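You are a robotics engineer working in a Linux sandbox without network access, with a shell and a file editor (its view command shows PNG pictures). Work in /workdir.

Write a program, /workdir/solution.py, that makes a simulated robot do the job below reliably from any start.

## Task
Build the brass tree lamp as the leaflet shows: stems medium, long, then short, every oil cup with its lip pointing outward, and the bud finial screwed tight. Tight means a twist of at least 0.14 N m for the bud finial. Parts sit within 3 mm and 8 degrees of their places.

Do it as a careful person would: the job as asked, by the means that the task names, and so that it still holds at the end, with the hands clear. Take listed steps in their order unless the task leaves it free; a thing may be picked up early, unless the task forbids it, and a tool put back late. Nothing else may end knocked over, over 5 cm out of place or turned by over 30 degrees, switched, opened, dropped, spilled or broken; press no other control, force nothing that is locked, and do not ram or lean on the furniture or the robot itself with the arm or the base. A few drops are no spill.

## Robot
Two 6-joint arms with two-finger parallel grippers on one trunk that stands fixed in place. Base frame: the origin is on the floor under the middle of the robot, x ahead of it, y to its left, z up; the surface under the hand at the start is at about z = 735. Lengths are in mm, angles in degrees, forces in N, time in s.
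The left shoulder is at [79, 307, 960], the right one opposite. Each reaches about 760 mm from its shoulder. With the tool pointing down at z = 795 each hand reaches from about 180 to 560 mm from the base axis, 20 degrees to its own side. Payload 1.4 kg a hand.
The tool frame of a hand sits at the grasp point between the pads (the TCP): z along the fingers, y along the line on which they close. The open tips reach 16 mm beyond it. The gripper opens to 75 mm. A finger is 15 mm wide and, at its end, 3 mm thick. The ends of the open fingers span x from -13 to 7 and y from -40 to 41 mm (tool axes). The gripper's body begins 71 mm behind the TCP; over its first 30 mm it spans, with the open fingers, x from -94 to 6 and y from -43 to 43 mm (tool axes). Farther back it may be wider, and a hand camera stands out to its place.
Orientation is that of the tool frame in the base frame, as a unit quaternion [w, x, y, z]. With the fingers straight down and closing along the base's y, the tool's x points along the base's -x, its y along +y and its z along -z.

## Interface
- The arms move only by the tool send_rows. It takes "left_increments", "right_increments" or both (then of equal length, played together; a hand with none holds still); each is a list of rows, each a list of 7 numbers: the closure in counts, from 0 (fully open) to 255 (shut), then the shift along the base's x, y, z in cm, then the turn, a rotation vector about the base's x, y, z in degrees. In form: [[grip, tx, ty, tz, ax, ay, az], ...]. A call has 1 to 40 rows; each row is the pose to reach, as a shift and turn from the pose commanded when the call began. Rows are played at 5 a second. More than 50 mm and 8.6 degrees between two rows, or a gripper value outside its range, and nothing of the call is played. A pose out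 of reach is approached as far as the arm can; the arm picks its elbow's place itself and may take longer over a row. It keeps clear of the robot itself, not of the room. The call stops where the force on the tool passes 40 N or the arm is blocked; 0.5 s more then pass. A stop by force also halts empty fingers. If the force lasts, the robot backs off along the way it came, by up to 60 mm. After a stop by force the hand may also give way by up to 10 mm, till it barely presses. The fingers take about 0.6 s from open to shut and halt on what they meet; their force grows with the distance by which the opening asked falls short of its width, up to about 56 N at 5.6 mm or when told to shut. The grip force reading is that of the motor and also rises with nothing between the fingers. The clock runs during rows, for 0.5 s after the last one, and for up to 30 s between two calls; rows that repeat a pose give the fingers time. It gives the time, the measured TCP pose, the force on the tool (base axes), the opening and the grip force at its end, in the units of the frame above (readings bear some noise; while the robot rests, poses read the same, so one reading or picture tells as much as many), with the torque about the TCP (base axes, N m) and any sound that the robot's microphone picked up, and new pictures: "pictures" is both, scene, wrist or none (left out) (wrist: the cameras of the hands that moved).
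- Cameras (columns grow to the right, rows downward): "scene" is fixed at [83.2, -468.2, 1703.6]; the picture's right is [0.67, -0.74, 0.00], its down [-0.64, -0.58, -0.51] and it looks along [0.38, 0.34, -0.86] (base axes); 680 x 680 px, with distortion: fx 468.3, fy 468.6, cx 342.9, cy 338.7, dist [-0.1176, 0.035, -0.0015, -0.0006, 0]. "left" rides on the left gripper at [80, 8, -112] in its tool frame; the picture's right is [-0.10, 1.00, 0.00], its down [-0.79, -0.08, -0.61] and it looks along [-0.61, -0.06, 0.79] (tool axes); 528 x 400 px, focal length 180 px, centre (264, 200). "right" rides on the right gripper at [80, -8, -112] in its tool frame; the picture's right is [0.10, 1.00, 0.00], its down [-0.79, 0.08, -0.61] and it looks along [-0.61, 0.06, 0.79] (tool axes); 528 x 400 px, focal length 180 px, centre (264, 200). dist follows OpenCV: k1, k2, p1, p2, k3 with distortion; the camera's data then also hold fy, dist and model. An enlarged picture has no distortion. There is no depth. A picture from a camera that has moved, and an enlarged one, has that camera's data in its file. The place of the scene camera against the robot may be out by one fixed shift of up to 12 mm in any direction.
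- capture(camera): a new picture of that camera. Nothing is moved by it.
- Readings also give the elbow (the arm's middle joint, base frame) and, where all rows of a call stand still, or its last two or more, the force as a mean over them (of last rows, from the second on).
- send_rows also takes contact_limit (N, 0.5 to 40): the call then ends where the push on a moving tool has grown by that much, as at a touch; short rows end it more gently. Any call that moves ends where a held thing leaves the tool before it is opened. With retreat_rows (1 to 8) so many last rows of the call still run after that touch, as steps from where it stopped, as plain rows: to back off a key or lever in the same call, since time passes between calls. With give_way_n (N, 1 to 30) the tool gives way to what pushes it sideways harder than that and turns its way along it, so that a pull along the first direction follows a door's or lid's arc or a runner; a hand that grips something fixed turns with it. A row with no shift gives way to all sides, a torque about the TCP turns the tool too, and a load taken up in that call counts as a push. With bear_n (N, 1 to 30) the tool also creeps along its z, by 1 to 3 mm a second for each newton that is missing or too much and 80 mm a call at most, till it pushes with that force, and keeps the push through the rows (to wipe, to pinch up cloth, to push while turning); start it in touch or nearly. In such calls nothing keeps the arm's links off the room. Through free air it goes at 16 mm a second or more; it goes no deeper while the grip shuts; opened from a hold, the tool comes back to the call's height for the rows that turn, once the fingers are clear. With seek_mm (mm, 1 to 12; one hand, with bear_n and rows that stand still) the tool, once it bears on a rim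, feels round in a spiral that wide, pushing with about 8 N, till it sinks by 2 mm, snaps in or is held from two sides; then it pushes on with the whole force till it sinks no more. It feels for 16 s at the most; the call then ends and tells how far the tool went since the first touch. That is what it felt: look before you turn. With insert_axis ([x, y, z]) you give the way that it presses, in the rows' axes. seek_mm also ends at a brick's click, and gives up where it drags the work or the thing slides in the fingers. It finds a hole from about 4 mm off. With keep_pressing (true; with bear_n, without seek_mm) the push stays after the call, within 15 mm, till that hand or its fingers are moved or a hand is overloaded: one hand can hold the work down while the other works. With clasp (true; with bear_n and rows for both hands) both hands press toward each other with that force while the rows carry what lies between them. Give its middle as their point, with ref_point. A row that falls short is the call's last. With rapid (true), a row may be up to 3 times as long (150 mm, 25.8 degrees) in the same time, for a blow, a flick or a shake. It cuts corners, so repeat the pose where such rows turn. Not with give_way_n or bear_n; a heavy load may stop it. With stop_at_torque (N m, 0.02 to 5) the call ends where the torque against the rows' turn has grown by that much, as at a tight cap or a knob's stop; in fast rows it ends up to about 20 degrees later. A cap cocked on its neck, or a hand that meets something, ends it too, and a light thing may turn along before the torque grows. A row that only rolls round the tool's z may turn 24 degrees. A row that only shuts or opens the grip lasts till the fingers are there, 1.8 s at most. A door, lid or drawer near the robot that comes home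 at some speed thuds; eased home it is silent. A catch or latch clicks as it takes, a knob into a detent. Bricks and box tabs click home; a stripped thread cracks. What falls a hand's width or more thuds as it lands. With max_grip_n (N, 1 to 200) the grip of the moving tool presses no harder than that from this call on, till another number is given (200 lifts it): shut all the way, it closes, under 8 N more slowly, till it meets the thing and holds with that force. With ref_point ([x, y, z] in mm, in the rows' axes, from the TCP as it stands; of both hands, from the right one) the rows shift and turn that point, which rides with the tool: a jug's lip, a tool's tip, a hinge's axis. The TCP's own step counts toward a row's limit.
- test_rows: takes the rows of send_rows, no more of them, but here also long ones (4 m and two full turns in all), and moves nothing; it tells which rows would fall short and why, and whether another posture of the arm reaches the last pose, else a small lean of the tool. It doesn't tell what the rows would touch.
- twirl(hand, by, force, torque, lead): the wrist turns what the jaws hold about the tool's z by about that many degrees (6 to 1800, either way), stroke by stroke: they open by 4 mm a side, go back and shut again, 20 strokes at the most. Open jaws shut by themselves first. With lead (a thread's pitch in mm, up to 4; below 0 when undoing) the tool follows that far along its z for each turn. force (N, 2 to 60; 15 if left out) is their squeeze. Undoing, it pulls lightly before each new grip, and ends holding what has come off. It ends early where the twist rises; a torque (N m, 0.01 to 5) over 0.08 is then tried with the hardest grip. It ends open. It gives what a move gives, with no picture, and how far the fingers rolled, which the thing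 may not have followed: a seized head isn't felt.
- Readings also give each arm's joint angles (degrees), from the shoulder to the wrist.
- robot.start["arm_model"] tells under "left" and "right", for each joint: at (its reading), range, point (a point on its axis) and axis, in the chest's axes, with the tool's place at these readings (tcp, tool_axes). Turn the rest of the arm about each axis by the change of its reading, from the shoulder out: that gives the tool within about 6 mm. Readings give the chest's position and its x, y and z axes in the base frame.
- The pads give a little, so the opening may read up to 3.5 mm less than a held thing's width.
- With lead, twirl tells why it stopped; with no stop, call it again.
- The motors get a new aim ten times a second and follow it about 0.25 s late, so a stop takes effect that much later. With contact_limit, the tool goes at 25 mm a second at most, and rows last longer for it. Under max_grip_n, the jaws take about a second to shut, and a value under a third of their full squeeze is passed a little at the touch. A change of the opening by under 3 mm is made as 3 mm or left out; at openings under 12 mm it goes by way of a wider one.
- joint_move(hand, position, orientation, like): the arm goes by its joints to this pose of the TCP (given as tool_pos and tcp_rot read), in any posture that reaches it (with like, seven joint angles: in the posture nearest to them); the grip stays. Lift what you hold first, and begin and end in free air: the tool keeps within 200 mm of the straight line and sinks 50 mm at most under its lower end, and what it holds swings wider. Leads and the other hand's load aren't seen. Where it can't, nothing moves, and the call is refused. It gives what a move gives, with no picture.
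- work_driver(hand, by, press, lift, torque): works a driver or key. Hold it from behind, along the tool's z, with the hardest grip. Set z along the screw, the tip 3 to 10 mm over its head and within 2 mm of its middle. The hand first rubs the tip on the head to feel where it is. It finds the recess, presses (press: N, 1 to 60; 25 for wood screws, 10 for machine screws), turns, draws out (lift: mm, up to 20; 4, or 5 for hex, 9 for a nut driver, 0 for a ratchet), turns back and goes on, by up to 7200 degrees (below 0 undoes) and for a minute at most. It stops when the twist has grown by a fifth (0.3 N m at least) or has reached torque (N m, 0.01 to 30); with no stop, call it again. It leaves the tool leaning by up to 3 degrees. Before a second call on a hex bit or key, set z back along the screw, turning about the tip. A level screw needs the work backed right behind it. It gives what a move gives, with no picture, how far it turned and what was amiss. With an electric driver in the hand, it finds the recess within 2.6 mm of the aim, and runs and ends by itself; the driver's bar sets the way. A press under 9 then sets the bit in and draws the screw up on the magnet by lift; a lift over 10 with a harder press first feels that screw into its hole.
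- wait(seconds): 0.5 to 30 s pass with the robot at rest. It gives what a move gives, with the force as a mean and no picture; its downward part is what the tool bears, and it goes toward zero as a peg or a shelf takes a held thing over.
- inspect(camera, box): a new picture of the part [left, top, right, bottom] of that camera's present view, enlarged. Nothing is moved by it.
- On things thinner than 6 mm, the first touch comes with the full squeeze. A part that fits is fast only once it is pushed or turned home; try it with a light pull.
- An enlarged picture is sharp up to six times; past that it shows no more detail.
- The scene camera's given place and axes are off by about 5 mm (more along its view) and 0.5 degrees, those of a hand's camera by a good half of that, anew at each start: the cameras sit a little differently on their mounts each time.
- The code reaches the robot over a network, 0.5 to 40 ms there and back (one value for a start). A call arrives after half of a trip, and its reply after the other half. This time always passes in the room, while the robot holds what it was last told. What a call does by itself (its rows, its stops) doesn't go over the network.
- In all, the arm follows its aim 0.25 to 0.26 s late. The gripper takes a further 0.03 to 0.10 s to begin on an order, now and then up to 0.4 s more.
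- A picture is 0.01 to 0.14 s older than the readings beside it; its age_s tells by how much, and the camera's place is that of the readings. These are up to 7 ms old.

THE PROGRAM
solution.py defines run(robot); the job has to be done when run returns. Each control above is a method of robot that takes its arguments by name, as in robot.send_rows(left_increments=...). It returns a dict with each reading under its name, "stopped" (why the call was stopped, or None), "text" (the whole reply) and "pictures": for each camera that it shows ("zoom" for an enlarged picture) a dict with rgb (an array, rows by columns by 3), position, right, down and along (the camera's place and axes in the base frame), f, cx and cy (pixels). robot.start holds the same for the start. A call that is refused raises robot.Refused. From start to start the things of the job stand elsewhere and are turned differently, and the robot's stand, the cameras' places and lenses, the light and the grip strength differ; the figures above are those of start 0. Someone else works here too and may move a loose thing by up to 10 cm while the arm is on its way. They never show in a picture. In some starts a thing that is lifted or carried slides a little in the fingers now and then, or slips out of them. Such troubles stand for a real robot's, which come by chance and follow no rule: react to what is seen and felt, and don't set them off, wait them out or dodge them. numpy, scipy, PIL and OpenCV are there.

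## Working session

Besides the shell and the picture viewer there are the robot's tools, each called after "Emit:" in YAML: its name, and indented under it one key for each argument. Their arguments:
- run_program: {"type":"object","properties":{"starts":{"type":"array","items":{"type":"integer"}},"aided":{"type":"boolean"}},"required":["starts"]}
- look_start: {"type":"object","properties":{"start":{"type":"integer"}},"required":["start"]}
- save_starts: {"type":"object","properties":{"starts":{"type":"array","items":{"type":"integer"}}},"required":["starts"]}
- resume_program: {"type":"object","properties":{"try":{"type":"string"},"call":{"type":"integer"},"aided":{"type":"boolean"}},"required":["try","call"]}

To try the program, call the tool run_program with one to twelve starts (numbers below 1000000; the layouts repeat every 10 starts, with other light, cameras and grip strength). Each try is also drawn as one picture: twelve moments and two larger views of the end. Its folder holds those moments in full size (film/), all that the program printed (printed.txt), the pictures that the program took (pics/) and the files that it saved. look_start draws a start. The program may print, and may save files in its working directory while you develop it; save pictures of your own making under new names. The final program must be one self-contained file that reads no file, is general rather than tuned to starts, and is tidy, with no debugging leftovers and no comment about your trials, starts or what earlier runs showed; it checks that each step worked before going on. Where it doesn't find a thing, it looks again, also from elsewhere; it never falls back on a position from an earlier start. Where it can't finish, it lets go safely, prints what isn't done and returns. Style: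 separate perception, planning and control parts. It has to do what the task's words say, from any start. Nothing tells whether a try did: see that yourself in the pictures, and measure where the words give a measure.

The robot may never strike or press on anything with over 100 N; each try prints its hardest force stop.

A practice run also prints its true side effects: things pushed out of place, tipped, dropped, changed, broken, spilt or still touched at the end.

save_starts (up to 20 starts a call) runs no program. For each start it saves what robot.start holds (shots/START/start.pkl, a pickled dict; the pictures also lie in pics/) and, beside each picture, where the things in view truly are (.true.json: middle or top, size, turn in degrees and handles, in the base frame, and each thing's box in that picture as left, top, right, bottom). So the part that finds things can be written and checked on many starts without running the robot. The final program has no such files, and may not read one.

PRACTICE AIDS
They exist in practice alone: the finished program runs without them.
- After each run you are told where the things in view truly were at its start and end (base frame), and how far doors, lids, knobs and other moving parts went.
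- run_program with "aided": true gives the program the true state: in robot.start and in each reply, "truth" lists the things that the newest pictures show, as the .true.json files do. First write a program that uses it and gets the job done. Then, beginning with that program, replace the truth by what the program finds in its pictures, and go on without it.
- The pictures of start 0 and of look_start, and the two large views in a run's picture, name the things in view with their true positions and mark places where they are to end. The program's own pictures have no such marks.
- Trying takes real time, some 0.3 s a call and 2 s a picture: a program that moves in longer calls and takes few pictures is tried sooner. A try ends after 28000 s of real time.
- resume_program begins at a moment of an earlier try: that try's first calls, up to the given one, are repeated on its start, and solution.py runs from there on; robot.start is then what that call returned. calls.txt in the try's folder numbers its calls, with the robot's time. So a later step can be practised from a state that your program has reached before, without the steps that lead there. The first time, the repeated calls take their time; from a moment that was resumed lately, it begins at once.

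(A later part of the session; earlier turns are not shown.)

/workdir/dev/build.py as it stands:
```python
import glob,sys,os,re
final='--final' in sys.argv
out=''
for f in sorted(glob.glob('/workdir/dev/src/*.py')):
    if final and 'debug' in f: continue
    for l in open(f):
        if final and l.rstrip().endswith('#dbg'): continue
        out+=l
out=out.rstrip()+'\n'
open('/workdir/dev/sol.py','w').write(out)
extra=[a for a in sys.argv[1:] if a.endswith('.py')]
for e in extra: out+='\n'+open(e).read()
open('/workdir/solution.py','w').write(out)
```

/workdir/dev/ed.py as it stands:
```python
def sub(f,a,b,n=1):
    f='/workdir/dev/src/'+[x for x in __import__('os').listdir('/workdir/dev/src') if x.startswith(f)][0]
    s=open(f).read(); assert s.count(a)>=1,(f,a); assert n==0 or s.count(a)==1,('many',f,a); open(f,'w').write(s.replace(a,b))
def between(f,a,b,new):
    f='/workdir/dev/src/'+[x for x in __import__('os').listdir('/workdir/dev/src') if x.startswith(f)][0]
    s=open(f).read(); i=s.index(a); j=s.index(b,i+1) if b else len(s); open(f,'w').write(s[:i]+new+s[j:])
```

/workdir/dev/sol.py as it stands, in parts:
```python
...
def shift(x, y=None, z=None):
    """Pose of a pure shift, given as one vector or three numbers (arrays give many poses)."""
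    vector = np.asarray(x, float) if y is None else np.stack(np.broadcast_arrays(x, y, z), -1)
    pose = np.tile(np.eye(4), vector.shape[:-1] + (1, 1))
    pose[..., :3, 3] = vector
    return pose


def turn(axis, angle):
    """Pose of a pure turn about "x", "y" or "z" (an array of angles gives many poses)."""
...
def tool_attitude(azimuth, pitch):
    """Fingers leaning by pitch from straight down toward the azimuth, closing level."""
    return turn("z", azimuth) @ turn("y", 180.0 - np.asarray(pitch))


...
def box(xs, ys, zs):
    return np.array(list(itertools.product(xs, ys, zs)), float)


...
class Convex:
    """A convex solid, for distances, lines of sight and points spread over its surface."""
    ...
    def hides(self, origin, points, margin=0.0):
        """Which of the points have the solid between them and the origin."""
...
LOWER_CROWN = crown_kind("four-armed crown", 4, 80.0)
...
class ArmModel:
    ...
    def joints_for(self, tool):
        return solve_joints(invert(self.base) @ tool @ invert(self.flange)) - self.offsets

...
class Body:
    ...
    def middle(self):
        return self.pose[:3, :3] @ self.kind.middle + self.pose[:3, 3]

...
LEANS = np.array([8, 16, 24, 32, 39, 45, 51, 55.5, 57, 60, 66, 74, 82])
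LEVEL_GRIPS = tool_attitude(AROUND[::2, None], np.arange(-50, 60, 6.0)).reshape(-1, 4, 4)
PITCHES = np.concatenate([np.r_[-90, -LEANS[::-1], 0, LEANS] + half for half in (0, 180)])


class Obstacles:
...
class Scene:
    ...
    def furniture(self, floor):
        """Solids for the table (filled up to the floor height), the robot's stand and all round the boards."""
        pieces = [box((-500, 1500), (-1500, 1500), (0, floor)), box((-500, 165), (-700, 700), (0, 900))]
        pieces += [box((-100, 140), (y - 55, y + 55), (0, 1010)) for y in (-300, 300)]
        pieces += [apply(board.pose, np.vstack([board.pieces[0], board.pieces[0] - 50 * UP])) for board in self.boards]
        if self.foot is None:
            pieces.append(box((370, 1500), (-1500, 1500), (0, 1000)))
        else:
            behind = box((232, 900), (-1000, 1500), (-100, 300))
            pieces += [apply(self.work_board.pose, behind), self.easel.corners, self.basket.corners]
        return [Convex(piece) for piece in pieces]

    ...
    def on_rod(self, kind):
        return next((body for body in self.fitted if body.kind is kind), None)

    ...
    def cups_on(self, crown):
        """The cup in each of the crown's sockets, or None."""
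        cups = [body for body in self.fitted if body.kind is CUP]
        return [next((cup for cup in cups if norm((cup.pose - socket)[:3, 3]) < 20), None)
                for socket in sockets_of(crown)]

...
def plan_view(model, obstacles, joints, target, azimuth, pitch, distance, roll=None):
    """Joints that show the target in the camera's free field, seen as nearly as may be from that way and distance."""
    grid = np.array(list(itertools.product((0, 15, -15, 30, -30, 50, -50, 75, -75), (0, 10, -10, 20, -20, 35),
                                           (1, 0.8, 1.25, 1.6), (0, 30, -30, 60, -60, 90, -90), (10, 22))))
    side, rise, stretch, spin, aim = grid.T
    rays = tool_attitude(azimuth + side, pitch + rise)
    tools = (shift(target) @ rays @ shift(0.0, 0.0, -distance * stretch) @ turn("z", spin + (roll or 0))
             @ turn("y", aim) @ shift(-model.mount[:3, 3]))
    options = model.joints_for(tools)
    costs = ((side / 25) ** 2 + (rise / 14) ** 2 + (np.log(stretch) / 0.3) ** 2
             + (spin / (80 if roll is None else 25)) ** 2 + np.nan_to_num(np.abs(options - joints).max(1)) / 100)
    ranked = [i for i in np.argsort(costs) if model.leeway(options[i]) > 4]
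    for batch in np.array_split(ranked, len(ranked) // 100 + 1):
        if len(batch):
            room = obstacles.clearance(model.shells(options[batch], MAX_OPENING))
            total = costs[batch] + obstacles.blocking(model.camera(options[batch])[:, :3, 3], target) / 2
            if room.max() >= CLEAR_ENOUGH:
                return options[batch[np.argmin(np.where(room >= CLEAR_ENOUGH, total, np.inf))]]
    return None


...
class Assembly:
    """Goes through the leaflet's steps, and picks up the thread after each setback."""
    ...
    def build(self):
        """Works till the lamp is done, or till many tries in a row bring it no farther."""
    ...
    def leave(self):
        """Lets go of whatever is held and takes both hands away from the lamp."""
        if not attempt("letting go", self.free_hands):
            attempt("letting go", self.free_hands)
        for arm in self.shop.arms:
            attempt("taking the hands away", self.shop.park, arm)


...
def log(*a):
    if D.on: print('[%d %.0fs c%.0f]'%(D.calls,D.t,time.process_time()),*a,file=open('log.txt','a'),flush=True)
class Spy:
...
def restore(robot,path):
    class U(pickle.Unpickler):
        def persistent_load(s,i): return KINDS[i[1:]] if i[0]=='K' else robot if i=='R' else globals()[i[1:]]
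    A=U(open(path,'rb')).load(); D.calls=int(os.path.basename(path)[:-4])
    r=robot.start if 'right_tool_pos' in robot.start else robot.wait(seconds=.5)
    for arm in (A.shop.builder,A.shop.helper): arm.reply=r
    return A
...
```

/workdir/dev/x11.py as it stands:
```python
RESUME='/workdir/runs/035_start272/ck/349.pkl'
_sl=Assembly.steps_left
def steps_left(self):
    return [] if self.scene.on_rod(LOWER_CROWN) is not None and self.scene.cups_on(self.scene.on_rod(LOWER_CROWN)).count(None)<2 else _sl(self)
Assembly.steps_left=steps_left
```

```bash
cd /workdir && cat >> dev/x11.py <<'E'
def run(robot):
    robot=Spy(robot); A=restore(robot,RESUME); A.build(); A.leave(); print('left', [d for d,_ in A.steps_left()])
E
python3 dev/build.py dev/x11.py
```

```text
(no output)
```

Emit:
resume_program:
  try: "035_start272"
  call: 349
  aided: true

```text
start 272: the program ran to its end; ended at 599 s after 113 calls; force stops 0; side effects: none; picture: runs/037_start272/film.png
truly, at the start (base frame, mm): medium lamp stem middle [627.0, -308.0, 757.0], turned -52.0 degrees; four-armed crown middle [520.0, 90.0, 759.0], turned -90.0 degrees; brass oil cup middle [356.0, 339.0, 747.0], turned 55.0 degrees; brass oil cup middle [445.0, 304.0, 760.0], turned 176.0 degrees; brass oil cup middle [561.0, 310.0, 760.0], turned 110.0 degrees; brass oil cup middle [390.0, 46.0, 760.0], turned -81.0 degrees; long lamp stem middle [493.0, -492.0, 777.0], turned -43.0 degrees; three-armed crown middle [369.0, -536.0, 759.0], turned 159.0 degrees; brass oil cup middle [414.0, 219.0, 760.0], turned -80.0 degrees; brass oil cup middle [486.0, 225.0, 760.0], turned -110.0 degrees; brass oil cup middle [563.0, 222.0, 760.0], turned -30.0 degrees; short lamp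 stem middle [641.0, -552.0, 751.0], turned -99.0 degrees; bud finial middle [668.0, -220.0, 748.0], turned -67.0 degrees; green school t-shirt middle [423.0, 511.0, 769.0], its own corners (two of the hem, then the upper outer ends) [[436.0, 478.0, 745.0], [440.0, 504.0, 740.0], [508.0, 569.0, 740.0], [321.0, 484.0, 740.0]], the middle of its top edge [405.0, 555.0, 741.0], 22% lying open; washing basket middle [420.0, 505.0, 780.0], turned 0.0 degrees; lamp foot middle [478.0, -310.0, 863.0], turned -90.0 degrees
truly, at the end (base frame, mm): medium lamp stem middle [477.0, -310.0, 809.0], turned -22.0 degrees; four-armed crown middle [478.0, -310.0, 843.0], turned -179.0 degrees; brass oil cup middle [356.0, 339.0, 747.0], turned 55.0 degrees; brass oil cup middle [541.0, -370.0, 848.0], turned -44.0 degrees; brass oil cup middle [561.0, 310.0, 760.0], turned 110.0 degrees; brass oil cup middle [537.0, -248.0, 848.0], turned 46.0 degrees; long lamp stem middle [493.0, -492.0, 777.0], turned -43.0 degrees; three-armed crown middle [369.0, -536.0, 759.0], turned 159.0 degrees; brass oil cup middle [419.0, -372.0, 848.0], turned -132.0 degrees; brass oil cup middle [186.0, 26.0, 748.0], turned 87.0 degrees; brass oil cup middle [563.0, 222.0, 760.0], turned -30.0 degrees; short lamp stem middle [641.0, -552.0, 751.0], turned -99.0 degrees; bud finial middle [394.0, -111.0, 748.0], turned -149.0 degrees; green school t-shirt middle [423.0, 511.0, 769.0], its own corners (two of the hem, then the upper outer ends) [[436.0, 478.0, 745.0], [440.0, 504.0, 740.0], [508.0, 569.0, 740.0], [321.0, 484.0, 740.0]], the middle of its top edge [405.0, 555.0, 741.0], 22% lying open; washing basket middle [420.0, 505.0, 780.0], turned 0.0 degrees; lamp foot middle [478.0, -310.0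, 863.0], turned -90.0 degrees
left []
```

```bash
cd /workdir && cut -c1-150 runs/037_start272/log.txt | head -50
```

```text
[349 450s c1] ==== CKPT setting a cup on the four-armed crown
[352 454s c1]   fit learn_posture [0.88 0.81 0.88] [ 0.02 -0.01  0.07 -3.34 -3.08 -1.05]
[355 457s c1]   fit learn_posture [0.   0.94 0.  ] [-0.01  0.09 -0.22 -0.1   0.4  -0.34]
[359 466s c2]   fit learn_posture [0.7  0.95 0.58] [-0.52 -0.11 -0.2   3.28  0.27 -2.78]
[362 468s c2]   fit learn_posture [0.9  0.93 0.  ] [-0.12  0.36  0.4   4.13 -0.18  1.69]
[363 468s c5]   found oil cup [189.8   11.79 747.37] tilt 0 yaw 86 match 0.91
[365 473s c5]   fit learn_posture [0.84 0.95 0.76] [-0.04 -0.58  0.31  1.01 -0.43 -2.94]
[368 477s c5]   fit learn_posture [0.92 0.94 0.77] [-0.19 -0.21 -0.25  1.36  2.7   0.75]
[369 477s c11] MOVE oil cup(390,41 t0) l c14 a=8 wp=8 az=-87 -> (400,39 t0)
[371 487s c12]   fit learn_posture [0.76 0.96 0.69] [ 0.54 -0.32 -0.34 -3.61 -2.51 -0.15]
[372 487s c12] look oil cup 0.88 [-0.21  0.01 -0.03  1.74 -0.36 -1.51]
[374 488s c12] look oil cup 0.81 [-0.01  0.07 -0.12 -0.5  -0.8   0.18]
[377 494s c12] gripped oil cup width 40.3 of 41.0 [-0.05 -0.1  -0.09 -0.55 -0.51 -1.03]
[379 495s c13] in hand oil cup 0.66 [ 2.48  3.24  2.37  0.16 -0.2  -0.99] width 40.3
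[381 500s c13]   fit learn_posture [0.92 0.96 0.  ] [ 0.23 -0.66 -0.13 -3.05  0.61 -4.64]
[384 503s c14] in hand oil cup 0.66 [-2.36 -0.93 -1.71 -2.3   0.07  2.3 ] width 40.3
[388 508s c14] down F [ 0.9 -1.1  4.5] M [0.01 0.02 0.04] lag [ 0.   0.  -0.  -0.4  0.2 -1.3]
[392 511s c15] look oil cup 0.95 [ 0.28 -0.49  0.44 -2.78  1.31 -1.98]
[392 511s c15] MOVE oil cup(397,40 t1) r c5 a=16 wp=16 az=0 -> goal
[395 519s c15]   fit learn_posture [0.92 0.79 0.91] [ 0.24  0.07  0.1   0.32 -2.37 -0.7 ]
[396 519s c15] look oil cup 0.96 [-0.45 -0.07 -0.7  -0.75  8.    0.24]
[398 521s c15] look oil cup 0.96 [-0.13  0.03  0.39 -1.37  1.56 -0.42]
[401 526s c15] gripped oil cup width 42.2 of 41.0 [ 0.15  0.22  0.34 -0.86  0.58 -1.17]
[403 528s c15] in hand oil cup 0.88 [ 0.12  0.21  0.35 -1.29  0.07 -2.22] width 42.2
[405 531s c16] in hand oil cup 0.71 [-0.05 -0.34 -0.1  -0.43 -0.02  0.46] width 42.2
[409 536s c16] sight 0.69 0.90 [ 0.17  0.35  0.23  0.51 -0.06 -0.55]
[409 536s c16] line up [-0.11 -0.19 -0.2   1.18  1.94 -8.51] base [-0.02  0.09 -0.14  0.84  0.66  0.26]
[412 538s c16] sight 0.70 0.90 [ 0.05 -0.3  -0.04 -0.31 -0.    0.31]
[412 538s c16] line up [-0.26  0.52  0.27 -0.08  1.61 -0.28] base [-0.01  0.09 -0.04  1.46  1.1  -0.87]
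[415 539s c17] sight 0.70 0.90 [-0.02  0.14 -0.08  0.1   0.01 -0.08]
[415 539s c17] line up [-0.18 -0.1   0.04 -0.53  1.45  1.06] base [-0.02  0.04 -0.08  1.4   2.56 -0.5 ]
[418 540s c17] sight 0.71 0.89 [-0.01  0.09 -0.08  0.05 -0.05 -0.04]
[418 540s c17] line up [ 0.24 -0.27 -0.06  0.04  0.35  1.54] base [ 0.01  0.   -0.04  1.17  2.85  0.32]
[420 543s c17] inserted 5.6 of 8.2
[420 543s c17] entered F [ 0.4 -0.4  0.2] M [ 0.    0.   -0.01] lag [-0.06  0.18  0.42 -1.08 -0.18  0.68]
[421 543s c17] crown back 0.0
[423 545s c17] seated F [ 1.6 -0.2  0.8] M [-0.03  0.02 -0.03] lag [ 0.02 -0.11 -0.   -0.   -0.1  -0.8 ]
[428 547s c17] CHECK oil cup 0.86 0.92 [-0.36 -0.6  -0.19 -1.32  0.03 -0.13] base [-0.04  0.4   0.64  1.2   0.52 -0.78]
[428 547s c17] ==== CKPT setting a cup on the four-armed crown
[428 547s c20] MOVE oil cup(421,212 t0) r c12 a=39 wp=39 az=70 -> goal
[431 558s c20]   fit learn_posture [0.   0.94 0.  ] [-0.4   0.07 -0.32 -3.71 -4.11  1.05]
[432 558s c20] look oil cup 0.86 [ 0.07  0.04 -1.12  1.29  9.49 -1.21]
[434 560s c20] look oil cup 0.78 [-0.19 -0.07  0.22 -2.2   1.59 -0.75]
[437 566s c20] gripped oil cup width 40.5 of 41.0 [ 0.26 -0.09  0.38 -0.46  1.24  1.12]
[439 567s c22] in hand oil cup 0.60 [-3.15  0.66 -3.62  2.45 -0.14 -3.04] width 40.5
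[441 574s c23] in hand oil cup 0.70 [-0.07 -0.06 -0.16 -0.53  0.31  0.73] width 40.5
[445 582s c23] sight 0.70 0.95 [ 0.24 -0.09 -0.08  0.13 -0.32 -0.16]
[445 582s c23] line up [ 0.28  0.41  1.04  1.89  0.05 -8.51] base [ 0.24  0.61  0.81  0.34 -0.29 -1.05]
[448 583s c23] sight 0.70 0.92 [-0.63 -0.28 -0.41 -0.78  0.28  0.94]
[448 583s c23] line up [ 0.06  0.27 -0.31 -1.2   0.11 -0.01] base [ 0.41  0.45  0.94  1.32 -0.05 -1.55]
```

```bash
cd /workdir && head -3 runs/037_start272/calls.txt; ls runs/037_start272/dbg | head -30 | tr '\n' ' '; python3 - <<'E'
import glob,cv2,numpy as np
fs=sorted(glob.glob('runs/037_start272/pics/*.png'),key=lambda f:int(f.split('/')[-1].split('_')[0]))
print([f.split('/')[-1] for f in fs[:16]], len(fs))
E
```

```text
1 2.2 s send_rows
2 2.2 s inspect
3 4.6 s send_rows
001_352_learn_posture.jpg 002_355_learn_posture.jpg 003_356_find.jpg 004_356_find.jpg 005_359_learn_posture.jpg 006_362_learn_posture.jpg 007_363_find.jpg 008_363_find.jpg 009_365_learn_posture.jpg 010_368_learn_posture.jpg 011_369_find.jpg 012_369_find.jpg 013_371_learn_posture.jpg 014_372_sees.jpg 015_374_sees.jpg 016_379_look_in_hand.jpg 017_379_look_in_hand.jpg 018_379_look_in_hand.jpg 019_379_look_in_hand.jpg 020_379_look_in_hand.jpg 021_379_look_in_hand.jpg 022_381_learn_posture.jpg 023_384_look_in_hand.jpg 024_384_look_in_hand.jpg 025_384_look_in_hand.jpg 026_384_look_in_hand.jpg 027_384_look_in_hand.jpg 028_384_look_in_hand.jpg 029_389_down.jpg 030_392_sees.jpg ['388_zoom.png', '391_left.png', '392_zoom.png', '394_left.png', '395_zoom.png', '398_left.png', '399_zoom.png', '401_left.png', '402_zoom.png', '404_left.png', '405_zoom.png', '408_left.png', '409_zoom.png', '411_left.png', '412_zoom.png', '414_zoom.png'] 53
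```

```bash
cd /workdir && python3 - <<'E'
import glob,cv2,numpy as np
fs=sorted(glob.glob('runs/037_start272/dbg/*.jpg'))[4:12]
t=[cv2.resize(cv2.imread(f),(400,303)) for f in fs]
cv2.imwrite('/tmp/a.png',np.vstack([np.hstack(t[i:i+4]) for i in (0,4)]))
E
sed -n 527,600p dev/src/c_vision.py
```

```text
    ways, step = ways_across(picture, 6, 13)[0], 1.2 * picture.pixels_per_mm(cup.middle) * normals
    shifts = picture.project(cup.middle + ways)[0] - picture.project(cup.middle)[0]
    inner, outer = (picture.sample(picture.map("brass"), shifts[:, None] + pixels + side * step) for side in (-1, 1))
    return ((inner - outer).clip(-0.5, 0.5).mean(1) + 0.3 * wick_scores(picture, cup, ways)).max()


def likely_poses(pictures, blob, kinds, known, support):
    """A few Bodies that look like the blob. A tipped cup's pose shows less in the blob's shape than in its edges."""
    guesses, clutters = [], [picture.mask(known) for picture in pictures]

    def likeness(cup):
        return sum(cup_likeness(picture, cup, clutter) for picture, clutter in zip(pictures, clutters))

    for kind, tilt in [(kind, tilt) for kind in kinds for tilt in kind.tilts]:
        if blob.area > (1400 if kind.reach else 0):
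            options, slanting = blob.guesses(kind, tilt, support), bool(tilt % 180)
            if kind is CUP and slanting and options[0][0] > 0.6:
                cups = sorted((cup for _, cup in options), key=likeness, reverse=True)
                options = [(options[0][0], cup) for cup in cups]
            guesses += options[:(1, 2, 4, 5)[2 * slanting + bool(kind.folds)]]
    top = max([score for score, _ in guesses], default=0)
    return [body for score, body in guesses if score > max(top - 0.2, 0.45)]


def explain_blob(pictures, blob, kinds, known, support):
    """The parts that could explain a blob, fitted to all the pictures; the best match first."""
    bodies = likely_poses(pictures, blob, kinds, known, support)
    for body in bodies:
        views = [picture.loosened(1.2) for picture in pictures if picture.shows(body.points[::8]).any()]
        fit(views, [body], (10, 6, 4), known)
        if body.kind is CUP:
            body.pose = body.pose @ best_turn(views, body, known, 180 if tilt_of(body.pose) < 12 else 30)
        fit(views, [body], (4, 3, 2), known)
        body.match *= min(1.0, brass_share(views, body) / 0.8) * blob.covered(blob.picture.mask([body])) ** 0.15
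        body.match -= 0.09 * (tilt_of(body.pose) > 12) + 0.15 * (body.kind is CUP and lacks_wick(views, body))
    return sorted((body for body in bodies if body.match > 0.45), key=lambda body: -body.match)


def find_parts(pictures, wanted, known, ignored, support, zone):
    """Finds loose parts; gives for each the Bodies that it might be, the likeliest first.

    wanted: their kinds, one entry for each part; known: brass that is accounted for; ignored: Bodies whose
    pixels do not count; support(point): the height of the surface there; zone: the Convex that parts lie in.
    """
    unseen = {picture: picture.mask(ignored) | picture.screened() for picture in pictures}
    findings = []
    for _ in range(2 * len(wanted) + 4):
        explained = known + [bodies[0] for bodies in findings]
        blobs = [blob for picture in pictures for blob in brass_blobs(picture, unseen[picture], explained, zone)]
        if not blobs:
            break
        blob = max(blobs, key=lambda blob: np.sqrt(blob.scale) * blob.area ** 0.3 / (1 + 2 * blob.cut))
        bodies = explain_blob(pictures, blob, list(dict.fromkeys(wanted)), explained, support)
        if bodies and all(norm(bodies[0].middle - other[0].middle) > 22 for other in findings):
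            findings.append(bodies)
        else:
            unseen[blob.picture] |= blob.mask
    return findings


def assign_kinds(findings, wanted):
    """One Body from each finding at the most, so that together they best make up the wanted kinds."""
    options = [[next((body for body in bodies if body.kind is kind), None) for kind in wanted] for bodies in findings]
    matches = np.array([[body.match if body else 0 for body in row] for row in options]).reshape(-1, len(wanted))
    return [options[i][j] for i, j in zip(*linear_sum_assignment(-matches ** 2)) if matches[i, j] > 0.5]
```

View /tmp/a.png

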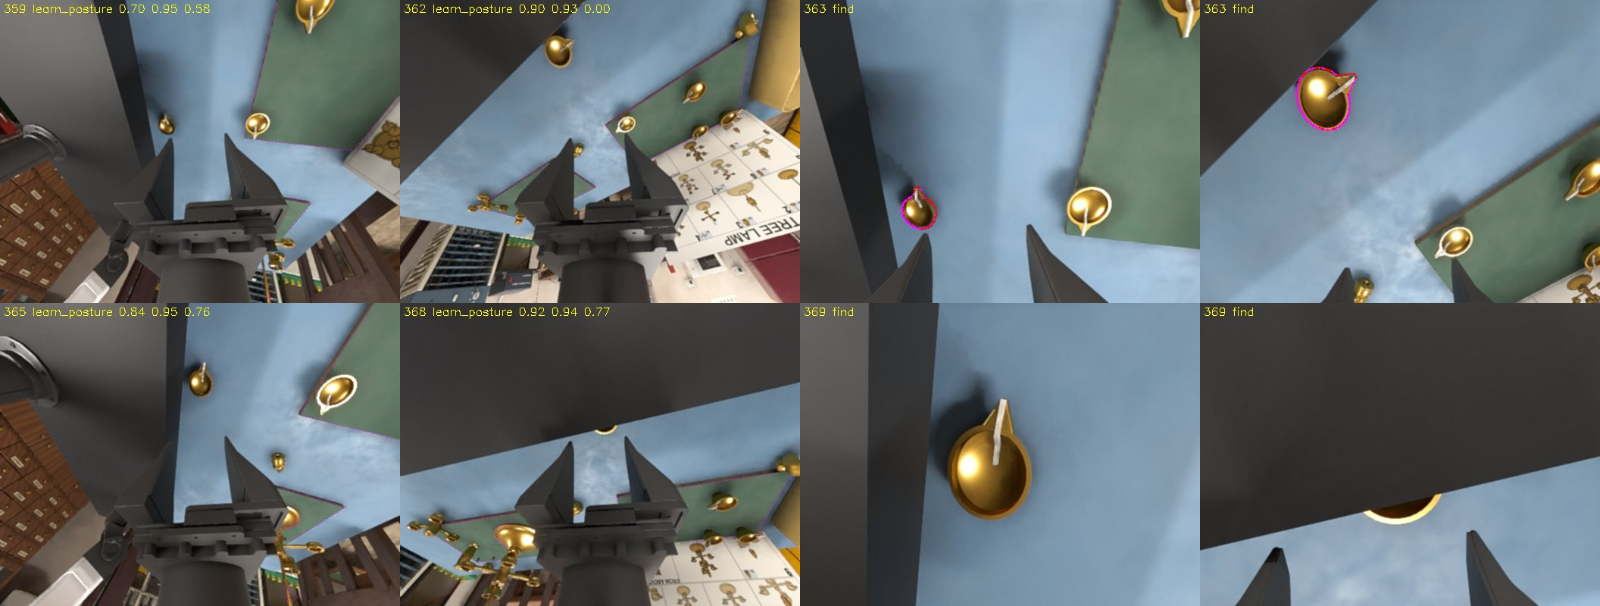

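```bash
cd /workdir && grep -n "class Convex" -A42 dev/src/a_geometry.py dev/src/b_models.py | cut -d- -f3- | head -60; grep -n "plan_view" dev/src/*.py
```

```text
dev/src/a_geometry.py:157:class Convex:
    """A convex solid, for distances, lines of sight and points spread over its surface."""

    def __init__(self, corners):
        self.corners = corners
        self.hull = ConvexHull(corners)
        self.planes = thinned(self.hull.equations, np.array([0.01, 0.01, 0.01, 0.1]))

    def distance(self, points):
        """A lower bound of the distance from outside; negative inside."""
        heights = self.planes[:, :3] @ points.reshape(-1, 3).T + self.planes[:, 3:]
        return heights.max(0).reshape(points.shape[:-1])

    def hides(self, origin, points, margin=0.0):
        """Which of the points have the solid between them and the origin."""
        rate = (points - origin) @ self.planes[:, :3].T
        room = margin - self.planes[:, 3] - self.planes[:, :3] @ origin
        reach = room / np.where(np.abs(rate) < 1e-9, 1e-9, rate)
        enters = np.where(rate < 0, reach, 0).max(1)
        leaves = np.where(rate >= 0, reach, 1).min(1)
        return enters < np.minimum(leaves, 1)

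    def surface(self, spacing):
        points = []
        for a, b, c in self.corners[self.hull.simplices]:
            count = int(max(norm(a - b), norm(b - c), norm(c - a)) / spacing) + 2
            u, v = np.triu_indices(count)
            points.append(a + np.outer(count - 1 - v, b - a) / (count - 1) + np.outer(u, c - a) / (count - 1))
        return thinned(np.vstack([self.corners] + points), spacing)


class Shell:
    """The convex solids of one rigid thing, with a few points on their surfaces."""

    def __init__(self, pieces):
        self.solids = [Convex(piece) for piece in pieces]
        self.points = thinned(np.vstack([solid.surface(35.0) for solid in self.solids]), 1.0)
        self.middle = (self.points.max(0) + self.points.min(0)) / 2
        self.radius = norm(self.points - self.middle).max()


dev/src/d_planning.py:467:def plan_view(model, obstacles, joints, target, azimuth, pitch, distance, roll=None):
dev/src/f_job.py:104:        goal = plan_view(arm.model, obstacles, arm.aim, target, azimuth, pitch, distance, roll)
```

```bash
cd /workdir/dev && cat > e74.py <<'E'
from ed import *
sub('d_','''PITCHES = np.concatenate([np.r_[-90, -LEANS[::-1], 0, LEANS] + half for half in (0, 180)])
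''','''PITCHES = np.concatenate([np.r_[-90, -LEANS[::-1], 0, LEANS] + half for half in (0, 180)])
STAND = Convex(box((-500, 165), (-700, 700), (0, 900)))
''')
sub('d_','''        pieces = [box((-500, 1500), (-1500, 1500), (0, floor)), box((-500, 165), (-700, 700), (0, 900))]
''','''        pieces = [box((-500, 1500), (-1500, 1500), (0, floor)), STAND.corners]
''')
sub('d_','''    rays = tool_attitude(azimuth + side, pitch + rise)
    tools = (shift(target) @ rays @ shift(0.0, 0.0, -distance * stretch) @ turn("z", spin + (roll or 0))
             @ turn("y", aim) @ shift(-model.mount[:3, 3]))
    options = model.joints_for(tools)
    costs = ((side / 25) ** 2 + (rise / 14) ** 2 + (np.log(stretch) / 0.3) ** 2
             + (spin / (80 if roll is None else 25)) ** 2 + np.nan_to_num(np.abs(options - joints).max(1)) / 100)
''','''    eyes = shift(target) @ tool_attitude(azimuth + side, pitch + rise) @ shift(0.0, 0.0, -distance * stretch)
    options = model.joints_for(eyes @ turn("z", spin + (roll or 0)) @ turn("y", aim) @ shift(-model.mount[:3, 3]))
    costs = ((side / 25) ** 2 + (rise / 14) ** 2 + (np.log(stretch) / 0.3) ** 2
             + (spin / (80 if roll is None else 25)) ** 2 + np.nan_to_num(np.abs(options - joints).max(1)) / 100)
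    costs += 9 * STAND.hides(np.r_[max(target[0] - 25, 170), target[1:]], eyes[:, :3, 3])
''')
E
python3 e74.py && cd .. && cat > dev/x11.py <<'E'
RESUME='/workdir/runs/035_start272/ck/349.pkl'
_sl=Assembly.steps_left
def steps_left(self):
    return [] if self.scene.on_rod(LOWER_CROWN) is not None and self.scene.cups_on(self.scene.on_rod(LOWER_CROWN)).count(None)<3 else _sl(self)
Assembly.steps_left=steps_left
_loose=Assembly.loose
def loose(self,kind):
    parts=_loose(self,kind); return [min(parts,key=lambda p:p.middle[0])]
Assembly.loose=loose
MOST_TRIES=4
def run(robot):
    robot=Spy(robot); A=restore(robot,RESUME); A.build(); A.leave(); print('left', [d for d,_ in A.steps_left()])
E
python3 dev/build.py dev/x11.py
```

```text
(no output)
```

Emit:
resume_program:
  try: "035_start272"
  call: 349
  aided: true

```text
start 272: the program ran to its end; ended at 623 s after 85 calls; force stops 0; side effects: none; picture: runs/038_start272/film.png
truly, at the start (base frame, mm): medium lamp stem middle [627.0, -308.0, 757.0], turned -52.0 degrees; four-armed crown middle [520.0, 90.0, 759.0], turned -90.0 degrees; brass oil cup middle [356.0, 339.0, 747.0], turned 55.0 degrees; brass oil cup middle [445.0, 304.0, 760.0], turned 176.0 degrees; brass oil cup middle [561.0, 310.0, 760.0], turned 110.0 degrees; brass oil cup middle [390.0, 46.0, 760.0], turned -81.0 degrees; long lamp stem middle [493.0, -492.0, 777.0], turned -43.0 degrees; three-armed crown middle [369.0, -536.0, 759.0], turned 159.0 degrees; brass oil cup middle [414.0, 219.0, 760.0], turned -80.0 degrees; brass oil cup middle [486.0, 225.0, 760.0], turned -110.0 degrees; brass oil cup middle [563.0, 222.0, 760.0], turned -30.0 degrees; short lamp stem middle [641.0, -552.0, 751.0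], turned -99.0 degrees; bud finial middle [668.0, -220.0, 748.0], turned -67.0 degrees; green school t-shirt middle [423.0, 511.0, 769.0], its own corners (two of the hem, then the upper outer ends) [[436.0, 478.0, 745.0], [440.0, 504.0, 740.0], [508.0, 569.0, 740.0], [321.0, 484.0, 740.0]], the middle of its top edge [405.0, 555.0, 741.0], 22% lying open; washing basket middle [420.0, 505.0, 780.0], turned 0.0 degrees; lamp foot middle [478.0, -310.0, 863.0], turned -90.0 degrees
truly, at the end (base frame, mm): medium lamp stem middle [477.0, -310.0, 809.0], turned -22.0 degrees; four-armed crown middle [478.0, -310.0, 843.0], turned -180.0 degrees; brass oil cup middle [356.0, 339.0, 747.0], turned 55.0 degrees; brass oil cup middle [540.0, -371.0, 848.0], turned -45.0 degrees; brass oil cup middle [561.0, 310.0, 760.0], turned 110.0 degrees; brass oil cup middle [386.0, 49.0, 760.0], turned -86.0 degrees; long lamp stem middle [493.0, -492.0, 777.0], turned -43.0 degrees; three-armed crown middle [369.0, -536.0, 759.0], turned 159.0 degrees; brass oil cup middle [414.0, 219.0, 760.0], turned -80.0 degrees; brass oil cup middle [186.0, 26.0, 748.0], turned 87.0 degrees; brass oil cup middle [563.0, 222.0, 760.0], turned -30.0 degrees; short lamp stem middle [641.0, -552.0, 751.0], turned -99.0 degrees; bud finial middle [394.0, -111.0, 748.0], turned -149.0 degrees; green school t-shirt middle [423.0, 511.0, 769.0], its own corners (two of the hem, then the upper outer ends) [[436.0, 478.0, 745.0], [440.0, 504.0, 740.0], [508.0, 569.0, 740.0], [321.0, 484.0, 740.0]], the middle of its top edge [405.0, 555.0, 741.0], 22% lying open; washing basket middle [420.0, 505.0, 780.0], turned 0.0 degrees; lamp foot middle [478.0, -310.0, 863.0], turned -90.0 degrees
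Setback in setting a cup on the four-armed crown: the fingers met something on the way to the oil cup
Setback in setting a cup on the four-armed crown: the left arm stopped on its way: out of reach
Setback in setting a cup on the four-armed crown: the right arm stopped on its way: out of reach
Setback in setting a cup on the four-armed crown: the left arm stopped on its way: out of reach
Setback in setting a cup on the four-armed crown: the oil cup is not where it was
left ['setting a cup on the four-armed crown', 'setting a cup on the four-armed crown', 'setting a cup on the four-armed crown', 'fitting the long stem', 'fitting the three-armed crown', 'setting a cup on the three-armed crown', 'setting a cup on the three-armed crown', 'setting a cup on the three-armed crown', 'fitting the short stem', 'fitting the bud finial', 'tightening the finial']
```

```bash
cd /workdir && cut -c1-220 runs/038_start272/log.txt | head -90; cut -c1-230 runs/038_start272/moves.txt | sed -n 7,40p
```

```text
[349 450s c1] ==== CKPT setting a cup on the four-armed crown
[352 454s c1]   fit learn_posture [0.88 0.79 0.87] [ 0.01  0.01  0.07 -3.25 -3.06 -1.11]
[355 457s c1]   fit learn_posture [0.   0.96 0.  ] [ 0.01  0.09 -0.21 -0.23  0.21 -0.19]
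[359 466s c2]   fit learn_posture [0.69 0.95 0.55] [-0.4  -0.2  -0.15  3.67  0.47 -3.17]
[362 468s c2]   fit learn_posture [0.9  0.95 0.  ] [-0.14  0.25  0.28  3.07 -0.15  1.53]
[363 468s c5]   found oil cup [189.59  11.85 747.44] tilt 0 yaw 86 match 0.92
[365 474s c5]   fit learn_posture [0.93 0.89 0.76] [-0.55 -0.53  0.11  1.84  1.18 -7.99]
[368 477s c5]   fit learn_posture [0.   0.97 0.  ] [ 0.05 -0.06 -0.31  0.59  2.15  0.2 ]
[369 477s c9]   found oil cup [189.5   10.94 746.11] tilt 0 yaw 86 match 0.82
[369 477s c10] MOVE oil cup(189,11 t0) r c30 a=-39 wp=39 az=-37 -> (508,15 t0)
[372 490s c10]   fit learn_posture [0.   0.94 0.  ] [ 0.17 -0.63 -0.47 -2.11 -2.85  2.76]
[373 490s c10] look oil cup 0.90 [-0.29 -0.07 -0.35 -1.95  9.12 -1.5 ]
[373 490s c10] STRAY [310.83 378.51 755.  ] area 3315 cut 3.9 scale 0.68
[374 491s c10] TEXT right hand out of reach, approached as far as the arm can: row 1 (row 1: the arm would meet the robot's body; short by 5.0 mm and 0.0 degrees)
[375 491s c11] look oil cup 0.92 [-0.13 -0.03 -0.12 -0.55 -0.6   0.09]
[376 492s c11] TEXT right hand out of reach, approached as far as the arm can: row 1 (row 1: the arm would meet the robot's body; short by 9.0 mm and 0.0 degrees)
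[377 493s c11] TEXT right hand out of reach, approached as far as the arm can: row 1 (row 1: the arm would meet the robot's body; short by 3.0 mm and 0.0 degrees)
[377 493s c11] SETBACK the fingers met something on the way to the oil cup 
[377 493s c11] ==== CKPT setting a cup on the four-armed crown
[380 497s c11]   fit learn_posture [0.72 0.84 0.74] [-0.03 -0.06  0.02  3.16  5.16  2.07]
[383 499s c11]   fit learn_posture [0.   0.93 0.  ] [-0.15 -0.4  -0.23 -1.3   0.63  2.09]
[384 499s c12] MOVE oil cup(187,20 t0) l c37 a=-35 wp=35 az=39 -> (304,147 t0)
[386 508s c13] TEXT left hand out of reach, approached as far as the arm can: row 12 (row 12: the arm would meet the robot's body; short by 16.0 mm and 2.0 degrees)
[386 508s c13] SETBACK the left arm stopped on its way: out of reach 
[386 508s c13] ==== CKPT setting a cup on the four-armed crown
[386 508s c14] MOVE oil cup(187,20 t0) r c42 a=-35 wp=35 az=-37 -> (304,-33 t0)
[388 517s c14] TEXT right hand out of reach, approached as far as the arm can: row 18 (row 18: the arm would meet the robot's body; short by 8.0 mm and 1.0 degrees)
[388 517s c14] SETBACK the right arm stopped on its way: out of reach 
[388 517s c14] ==== CKPT setting a cup on the four-armed crown
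[389 518s c15] MOVE oil cup(187,20 t0) l c45 a=-35 wp=35 az=39 -> (304,147 t0)
[391 527s c15] TEXT left hand out of reach, approached as far as the arm can: row 16 (row 16: the arm would meet the robot's body; short by 18.0 mm and 4.0 degrees)
[391 527s c15] SETBACK the left arm stopped on its way: out of reach 
[391 527s c15] ==== CKPT setting a cup on the four-armed crown
[393 530s c15]   fit learn_posture [0.82 0.96 0.81] [ 0.    0.16 -0.2  -1.14  0.01  0.44]
[396 531s c15]   fit learn_posture [0.89 0.92 0.  ] [ 0.37  0.    0.15  0.16 -4.3   0.27]
[399 533s c15]   fit learn_posture [0.89 0.93 0.75] [-0.28  0.11  0.16  2.69  1.52 -1.66]
[402 535s c16]   fit learn_posture [0.84 0.92 0.93] [-0.17 -0.46 -0.17 -0.42  1.17 -3.7 ]
[405 538s c16]   fit learn_posture [0.94 0.6  0.93] [-0.2   0.27 -0.3   0.77  3.05  1.83]
[408 540s c16]   fit learn_posture [0.95 0.   0.91] [ 0.25  0.12  0.11 -0.67  1.26 -0.84]
[411 544s c16]   fit learn_posture [0.95 0.   0.95] [-0.33 -0.19 -0.28 -4.03 -0.78 -1.52]
[414 551s c16]   fit learn_posture [0.88 0.67 0.96] [ 0.24  0.19 -0.06 -0.41  0.85 -2.11]
[415 551s c55]   found oil cup [421.17 211.47 759.48] tilt 0 yaw -80 match 0.98
[415 551s c55]   found oil cup [390.81  42.41 759.38] tilt 0 yaw -87 match 0.94
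[415 551s c55]   found oil cup [364.19 323.22 749.75] tilt 57 yaw 55 match 0.70
[415 551s c55]   found bud finial [ 394.64 -111.98  756.88] tilt 94 yaw 101 match 0.84
[415 551s c55]   found oil cup [566.68 209.44 759.81] tilt 0 yaw -33 match 0.93
[415 551s c55]   found oil cup [572.78 289.03 759.84] tilt 0 yaw 108 match 0.90
[415 551s c55]   found three-armed crown [ 366.5  -524.8   759.34] tilt 0 yaw 8 match 0.89
[415 551s c55]   found long stem [ 486.2  -496.72  776.52] tilt 0 yaw 3 match 0.96
[415 551s c55]   found short stem [ 633.58 -560.93  750.62] tilt 92 yaw -42 match 0.84
[417 585s c55]   fit learn_posture [0.8  0.84 0.7 ] [-0.41  0.25 -0.29  5.01  0.21 -7.46]
[421 593s c55]   fit learn_posture [0.87 0.94 0.77] [-0.42 -0.14  0.1   3.64 -0.19  0.19]
[422 593s c58]   found oil cup [190.03  12.72 747.1 ] tilt 0 yaw 88 match 0.88
[424 598s c58]   fit learn_posture [0.6  0.94 0.  ] [ 0.01 -0.42 -0.23 -1.65  3.4   1.08]
[427 600s c58]   fit learn_posture [0.9  0.96 0.7 ] [-0.37 -0.15 -0.39  0.83  2.9  -0.22]
[428 600s c61]   found oil cup [189.84  10.74 745.83] tilt 0 yaw 86 match 0.85
[428 600s c62] MOVE oil cup(190,11 t0) r c44 a=54 wp=54 az=-213 -> (400,123 t0)
[431 614s c63]   fit learn_posture [0. 0. 0.] [0. 0. 0. 0. 0. 0.]
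[432 614s c64] look oil cup 0.41 [-0.44 -1.3  -6.27  1.6   4.82  4.15]
[432 614s c64] SETBACK the oil cup is not where it was 
[364 474s] l 11 lag [-0.16  0.07 -0.19 -0.35  0.53  1.28] F [ 1.3 -2.   0.3] M [0.05 0.02 0.02] w 56.3 q [-59.  37.  84.  67.  20.  31.]  
[367 477s] l 11 lag [-0.24 -0.11 -0.33 -0.51 -0.63  1.2 ] F [ 0.2 -0.7  0.6] M [ 0.02  0.04 -0.02] w 56.3 q [-62.  37.  84.  64.   0. -26.]  
[370 486s] l 17 lag [ 0.07 -0.07 -0.29 -1.43 -1.19  0.75] F [-1.1 -0.7 -2.5] M [ 0.1  -0.02  0.03] w 56.3 q [ 15. -15.  95.  65.   0.   0.]  
[371 490s] r 18 lag [ 0.47 -0.61  0.61  2.73 -0.4  -0.03] F [0.4 0.4 0.7] M [-0.08  0.05  0.  ] w 57.4 q [ 42.  30. 111.  52. -38.  75.]  
[374 491s] r 5 lag [  0.76  -0.43   0.57   5.18 -10.18  52.29] F [-0.8 -0.4  1.4] M [-0.03 -0.06 -0.01] w 57.4 q [ 42.  30. 111.  51. -39.  75.]  out of reach
[376 492s] r 4 lag [ 0.89 -0.4   0.68  5.64 -9.52 52.21] F [-0.4  0.4  1.1] M [-0.03  0.    0.01] w 57.4 q [ 42.  30. 111.  51. -39.  75.]  out of reach
[377 493s] r 14 lag [  0.86  -0.35   0.55   5.99 -10.23  96.23] F [-0.4  0.7  0.9] M [-0.03  0.    0.03] w 57.4 q [ 42.  30. 111.  51. -39.  75.] {'contact_limit': 14} out of reach
[378 494s] r 5 lag [-0.08  0.3  -0.24 -0.8   0.9  -2.13] F [-3.4 -0.3  0.1] M [ 0.04 -0.02 -0.01] w 57.4 q [ 36.  28. 103.  66. -37.  68.]  
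[379 497s] l 8 lag [ 0.03 -0.17 -0.2  -1.07  0.75  2.44] F [-1.1  0.5  1. ] M [ 0.03 -0.01 -0.01] w 56.3 q [ 28.   9. 103.  77.   6.  42.]  
[382 499s] l 10 lag [-0.07 -0.12 -0.36  0.19  2.35  0.75] F [-0.1  1.1  0.6] M [-0.03  0.01  0.  ] w 56.3 q [ 18.  -5. 116.  67.  -1. -34.]  
[385 505s] r 16 lag [ 0.16 -0.09 -0.13 -1.68  0.26 -0.25] F [ 0.9 -0.5  2. ] M [ 0.   -0.02 -0.01] w 57.4 q [-25. -15.  95.  65.  -0.   0.]  
[386 508s] l 12 lag [-0.05 -2.66  0.58 12.82  8.53  4.92] F [-0.5  0.3  0.5] M [ 0.02 -0.03  0.  ] w 56.3 q [-38.  17. 124.  44.  33. -79.]  out of reach
[387 513s] l 15 lag [ 0.12  0.16  0.22  1.27  0.31 -1.95] F [ 0.8  0.9 -0.9] M [-0.03 -0.02 -0.03] w 56.3 q [ 15. -15.  95.  65.  -0.  -0.]  
[388 517s] r 18 lag [ 0.71 -1.44  0.19  4.85 -1.53  1.34] F [0.5 1.6 0.4] M [-0.04 -0.02 -0.01] w 57.4 q [ 44.  28. 111.  50. -34.  80.]  out of reach
[389 518s] r 5 lag [-0.06  0.29 -0.25  1.64  0.67 -1.48] F [-1.4  0.6  0.2] M [ 0.    0.02 -0.06] w 57.4 q [ 38.  26. 102.  65. -34.  73.]  
[390 523s] r 16 lag [0.39 0.12 0.05 0.72 2.76 0.65] F [-0.7  0.2 -1.2] M [-0.03 -0.01 -0.01] w 57.4 q [-25. -15.  95.  65.  -0.   1.]  
[391 527s] l 16 lag [-1.1  -3.23 -0.95 13.22  6.73  6.52] F [-0.3  0.5  1.4] M [0.01 0.   0.  ] w 56.3 q [-38.  18. 124.  45.  33. -77.]  out of reach
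[392 530s] l 10 lag [-0.38 -0.11  0.19  2.8   0.59 -1.77] F [-4.4  1.1 -1.3] M [-0.01 -0.05 -0.01] w 56.3 q [-19.  37.  58.  74.  10.  -9.]  
[395 531s] l 5 lag [ 0.06  0.36 -0.08  0.54 -1.33 -0.33] F [ 5.1 -0.7  1.6] M [-0.02  0.02 -0.03] w 56.3 q [ -9.  29.  74.  77.  -0. -23.]  
[398 533s] l 6 lag [ 0.29  0.47  0.39 -1.39 -1.52  0.98] F [ 3.8 -1.2  1. ] M [-0.01  0.04  0.01] w 56.3 q [-23.  12.  97.  71.  -0.  -5.]  
[401 535s] r 7 lag [-0.02  0.03  0.11  1.6  -1.63  1.56] F [0.3 0.  0.4] M [0.03 0.01 0.03] w 57.4 q [-2. 14. 90. 68.  2. 12.]  
[404 538s] r 9 lag [-0.24  0.3  -0.48  1.38  0.27  0.85] F [ 1.4 -1.9  0.7] M [-0.04 -0.03 -0.02] w 57.4 q [-28.  31.  66.  75.  -3. -17.]  
[407 540s] r 5 lag [ 0.19  0.21 -0.05 -0.37 -1.85 -1.34] F [-5.6  1.5 -1.2] M [0.03 0.02 0.02] w 57.4 q [-13.  46.  47.  71.  14.  -3.]  
[410 544s] r 17 lag [-0.37  0.32  0.13  0.73 -1.79 -1.57] F [-4.8  1.6 -1.5] M [-0.04 -0.01  0.02] w 57.4 q [-21.  50.  42.  80. -15.  91.]  
[413 551s] r 32 lag [-0.02 -0.34 -0.19 -0.7  -0.15  0.6 ] F [5.1 0.6 1.8] M [ 0.06  0.08 -0.02] w 57.4 q [  8.  45.  50.  80.   7. -57.]  
[416 585s] l 16 lag [ 0.16 -0.16  0.11 -2.96  0.07  2.46] F [ 0.1 -1.8  1.2] M [ 0.04 -0.01  0.01] w 56.3 q [-75.  11. 102.  71.  -5.  47.]  
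[419 589s] r 19 lag [-0.26  0.23 -0.17 -1.48 -1.34  1.15] F [ 0.5 -1.2  1.2] M [0.01 0.02 0.02] w 57.4 q [-25. -15.  95.  65.   0.  -0.]  
[420 593s] l 16 lag [-0.05 -0.07 -0.46  0.19  0.81 -1.56] F [-2.   1.8 -1.1] M [0.01 0.   0.02] w 56.3 q [-56.  27.  78.  79.   2. -43.]  
[423 598s] l 8 lag [ 0.01 -0.1  -0.04  0.42  0.68 -0.79] F [ 0.9 -2.3  0.2] M [0.06 0.01 0.06] w 56.3 q [-58.  33.  89.  60.  13.   3.]  
[426 600s] l 8 lag [-0.3   0.39 -0.32  0.12  1.29 -0.9 ] F [ 1.1 -1.1  0.1] M [ 0.    0.01 -0.04] w 56.3 q [-55.  33.  91.  61.   3. -45.]  
[429 609s] l 16 lag [-0.04  0.25  0.3   1.67 -0.59 -1.55] F [ 0.5 -0.2 -0.1] M [ 0.   -0.03  0.04] w 56.3 q [ 15. -15.  95.  65.  -0.  -1.]  
[430 614s] r 24 lag [-0.21 -0.25 -0.18  1.11 -4.2  -1.59] F [-0.6 -0.7  0.1] M [-0.05 -0.01  0.01] w 57.4 q [  46.   33.  101.   71.  -52. -107.]  
[433 617s] r 4 lag [-0.1   0.03  0.05  0.24  0.35 -0.16] F [ 0.2 -0.2 -1.1] M [0.   0.02 0.02] w 57.4 q [  46.   29.   96.   80.  -52. -107.]  
[434 623s] r 24 lag [-0.07  0.08 -0.1  -1.18  3.46  0.15] F [-0.1  0.6  0.1] M [-0.04 -0.04  0.02] w 57.4 q [-24. -15.  95.  65.   1.   1.]  
```

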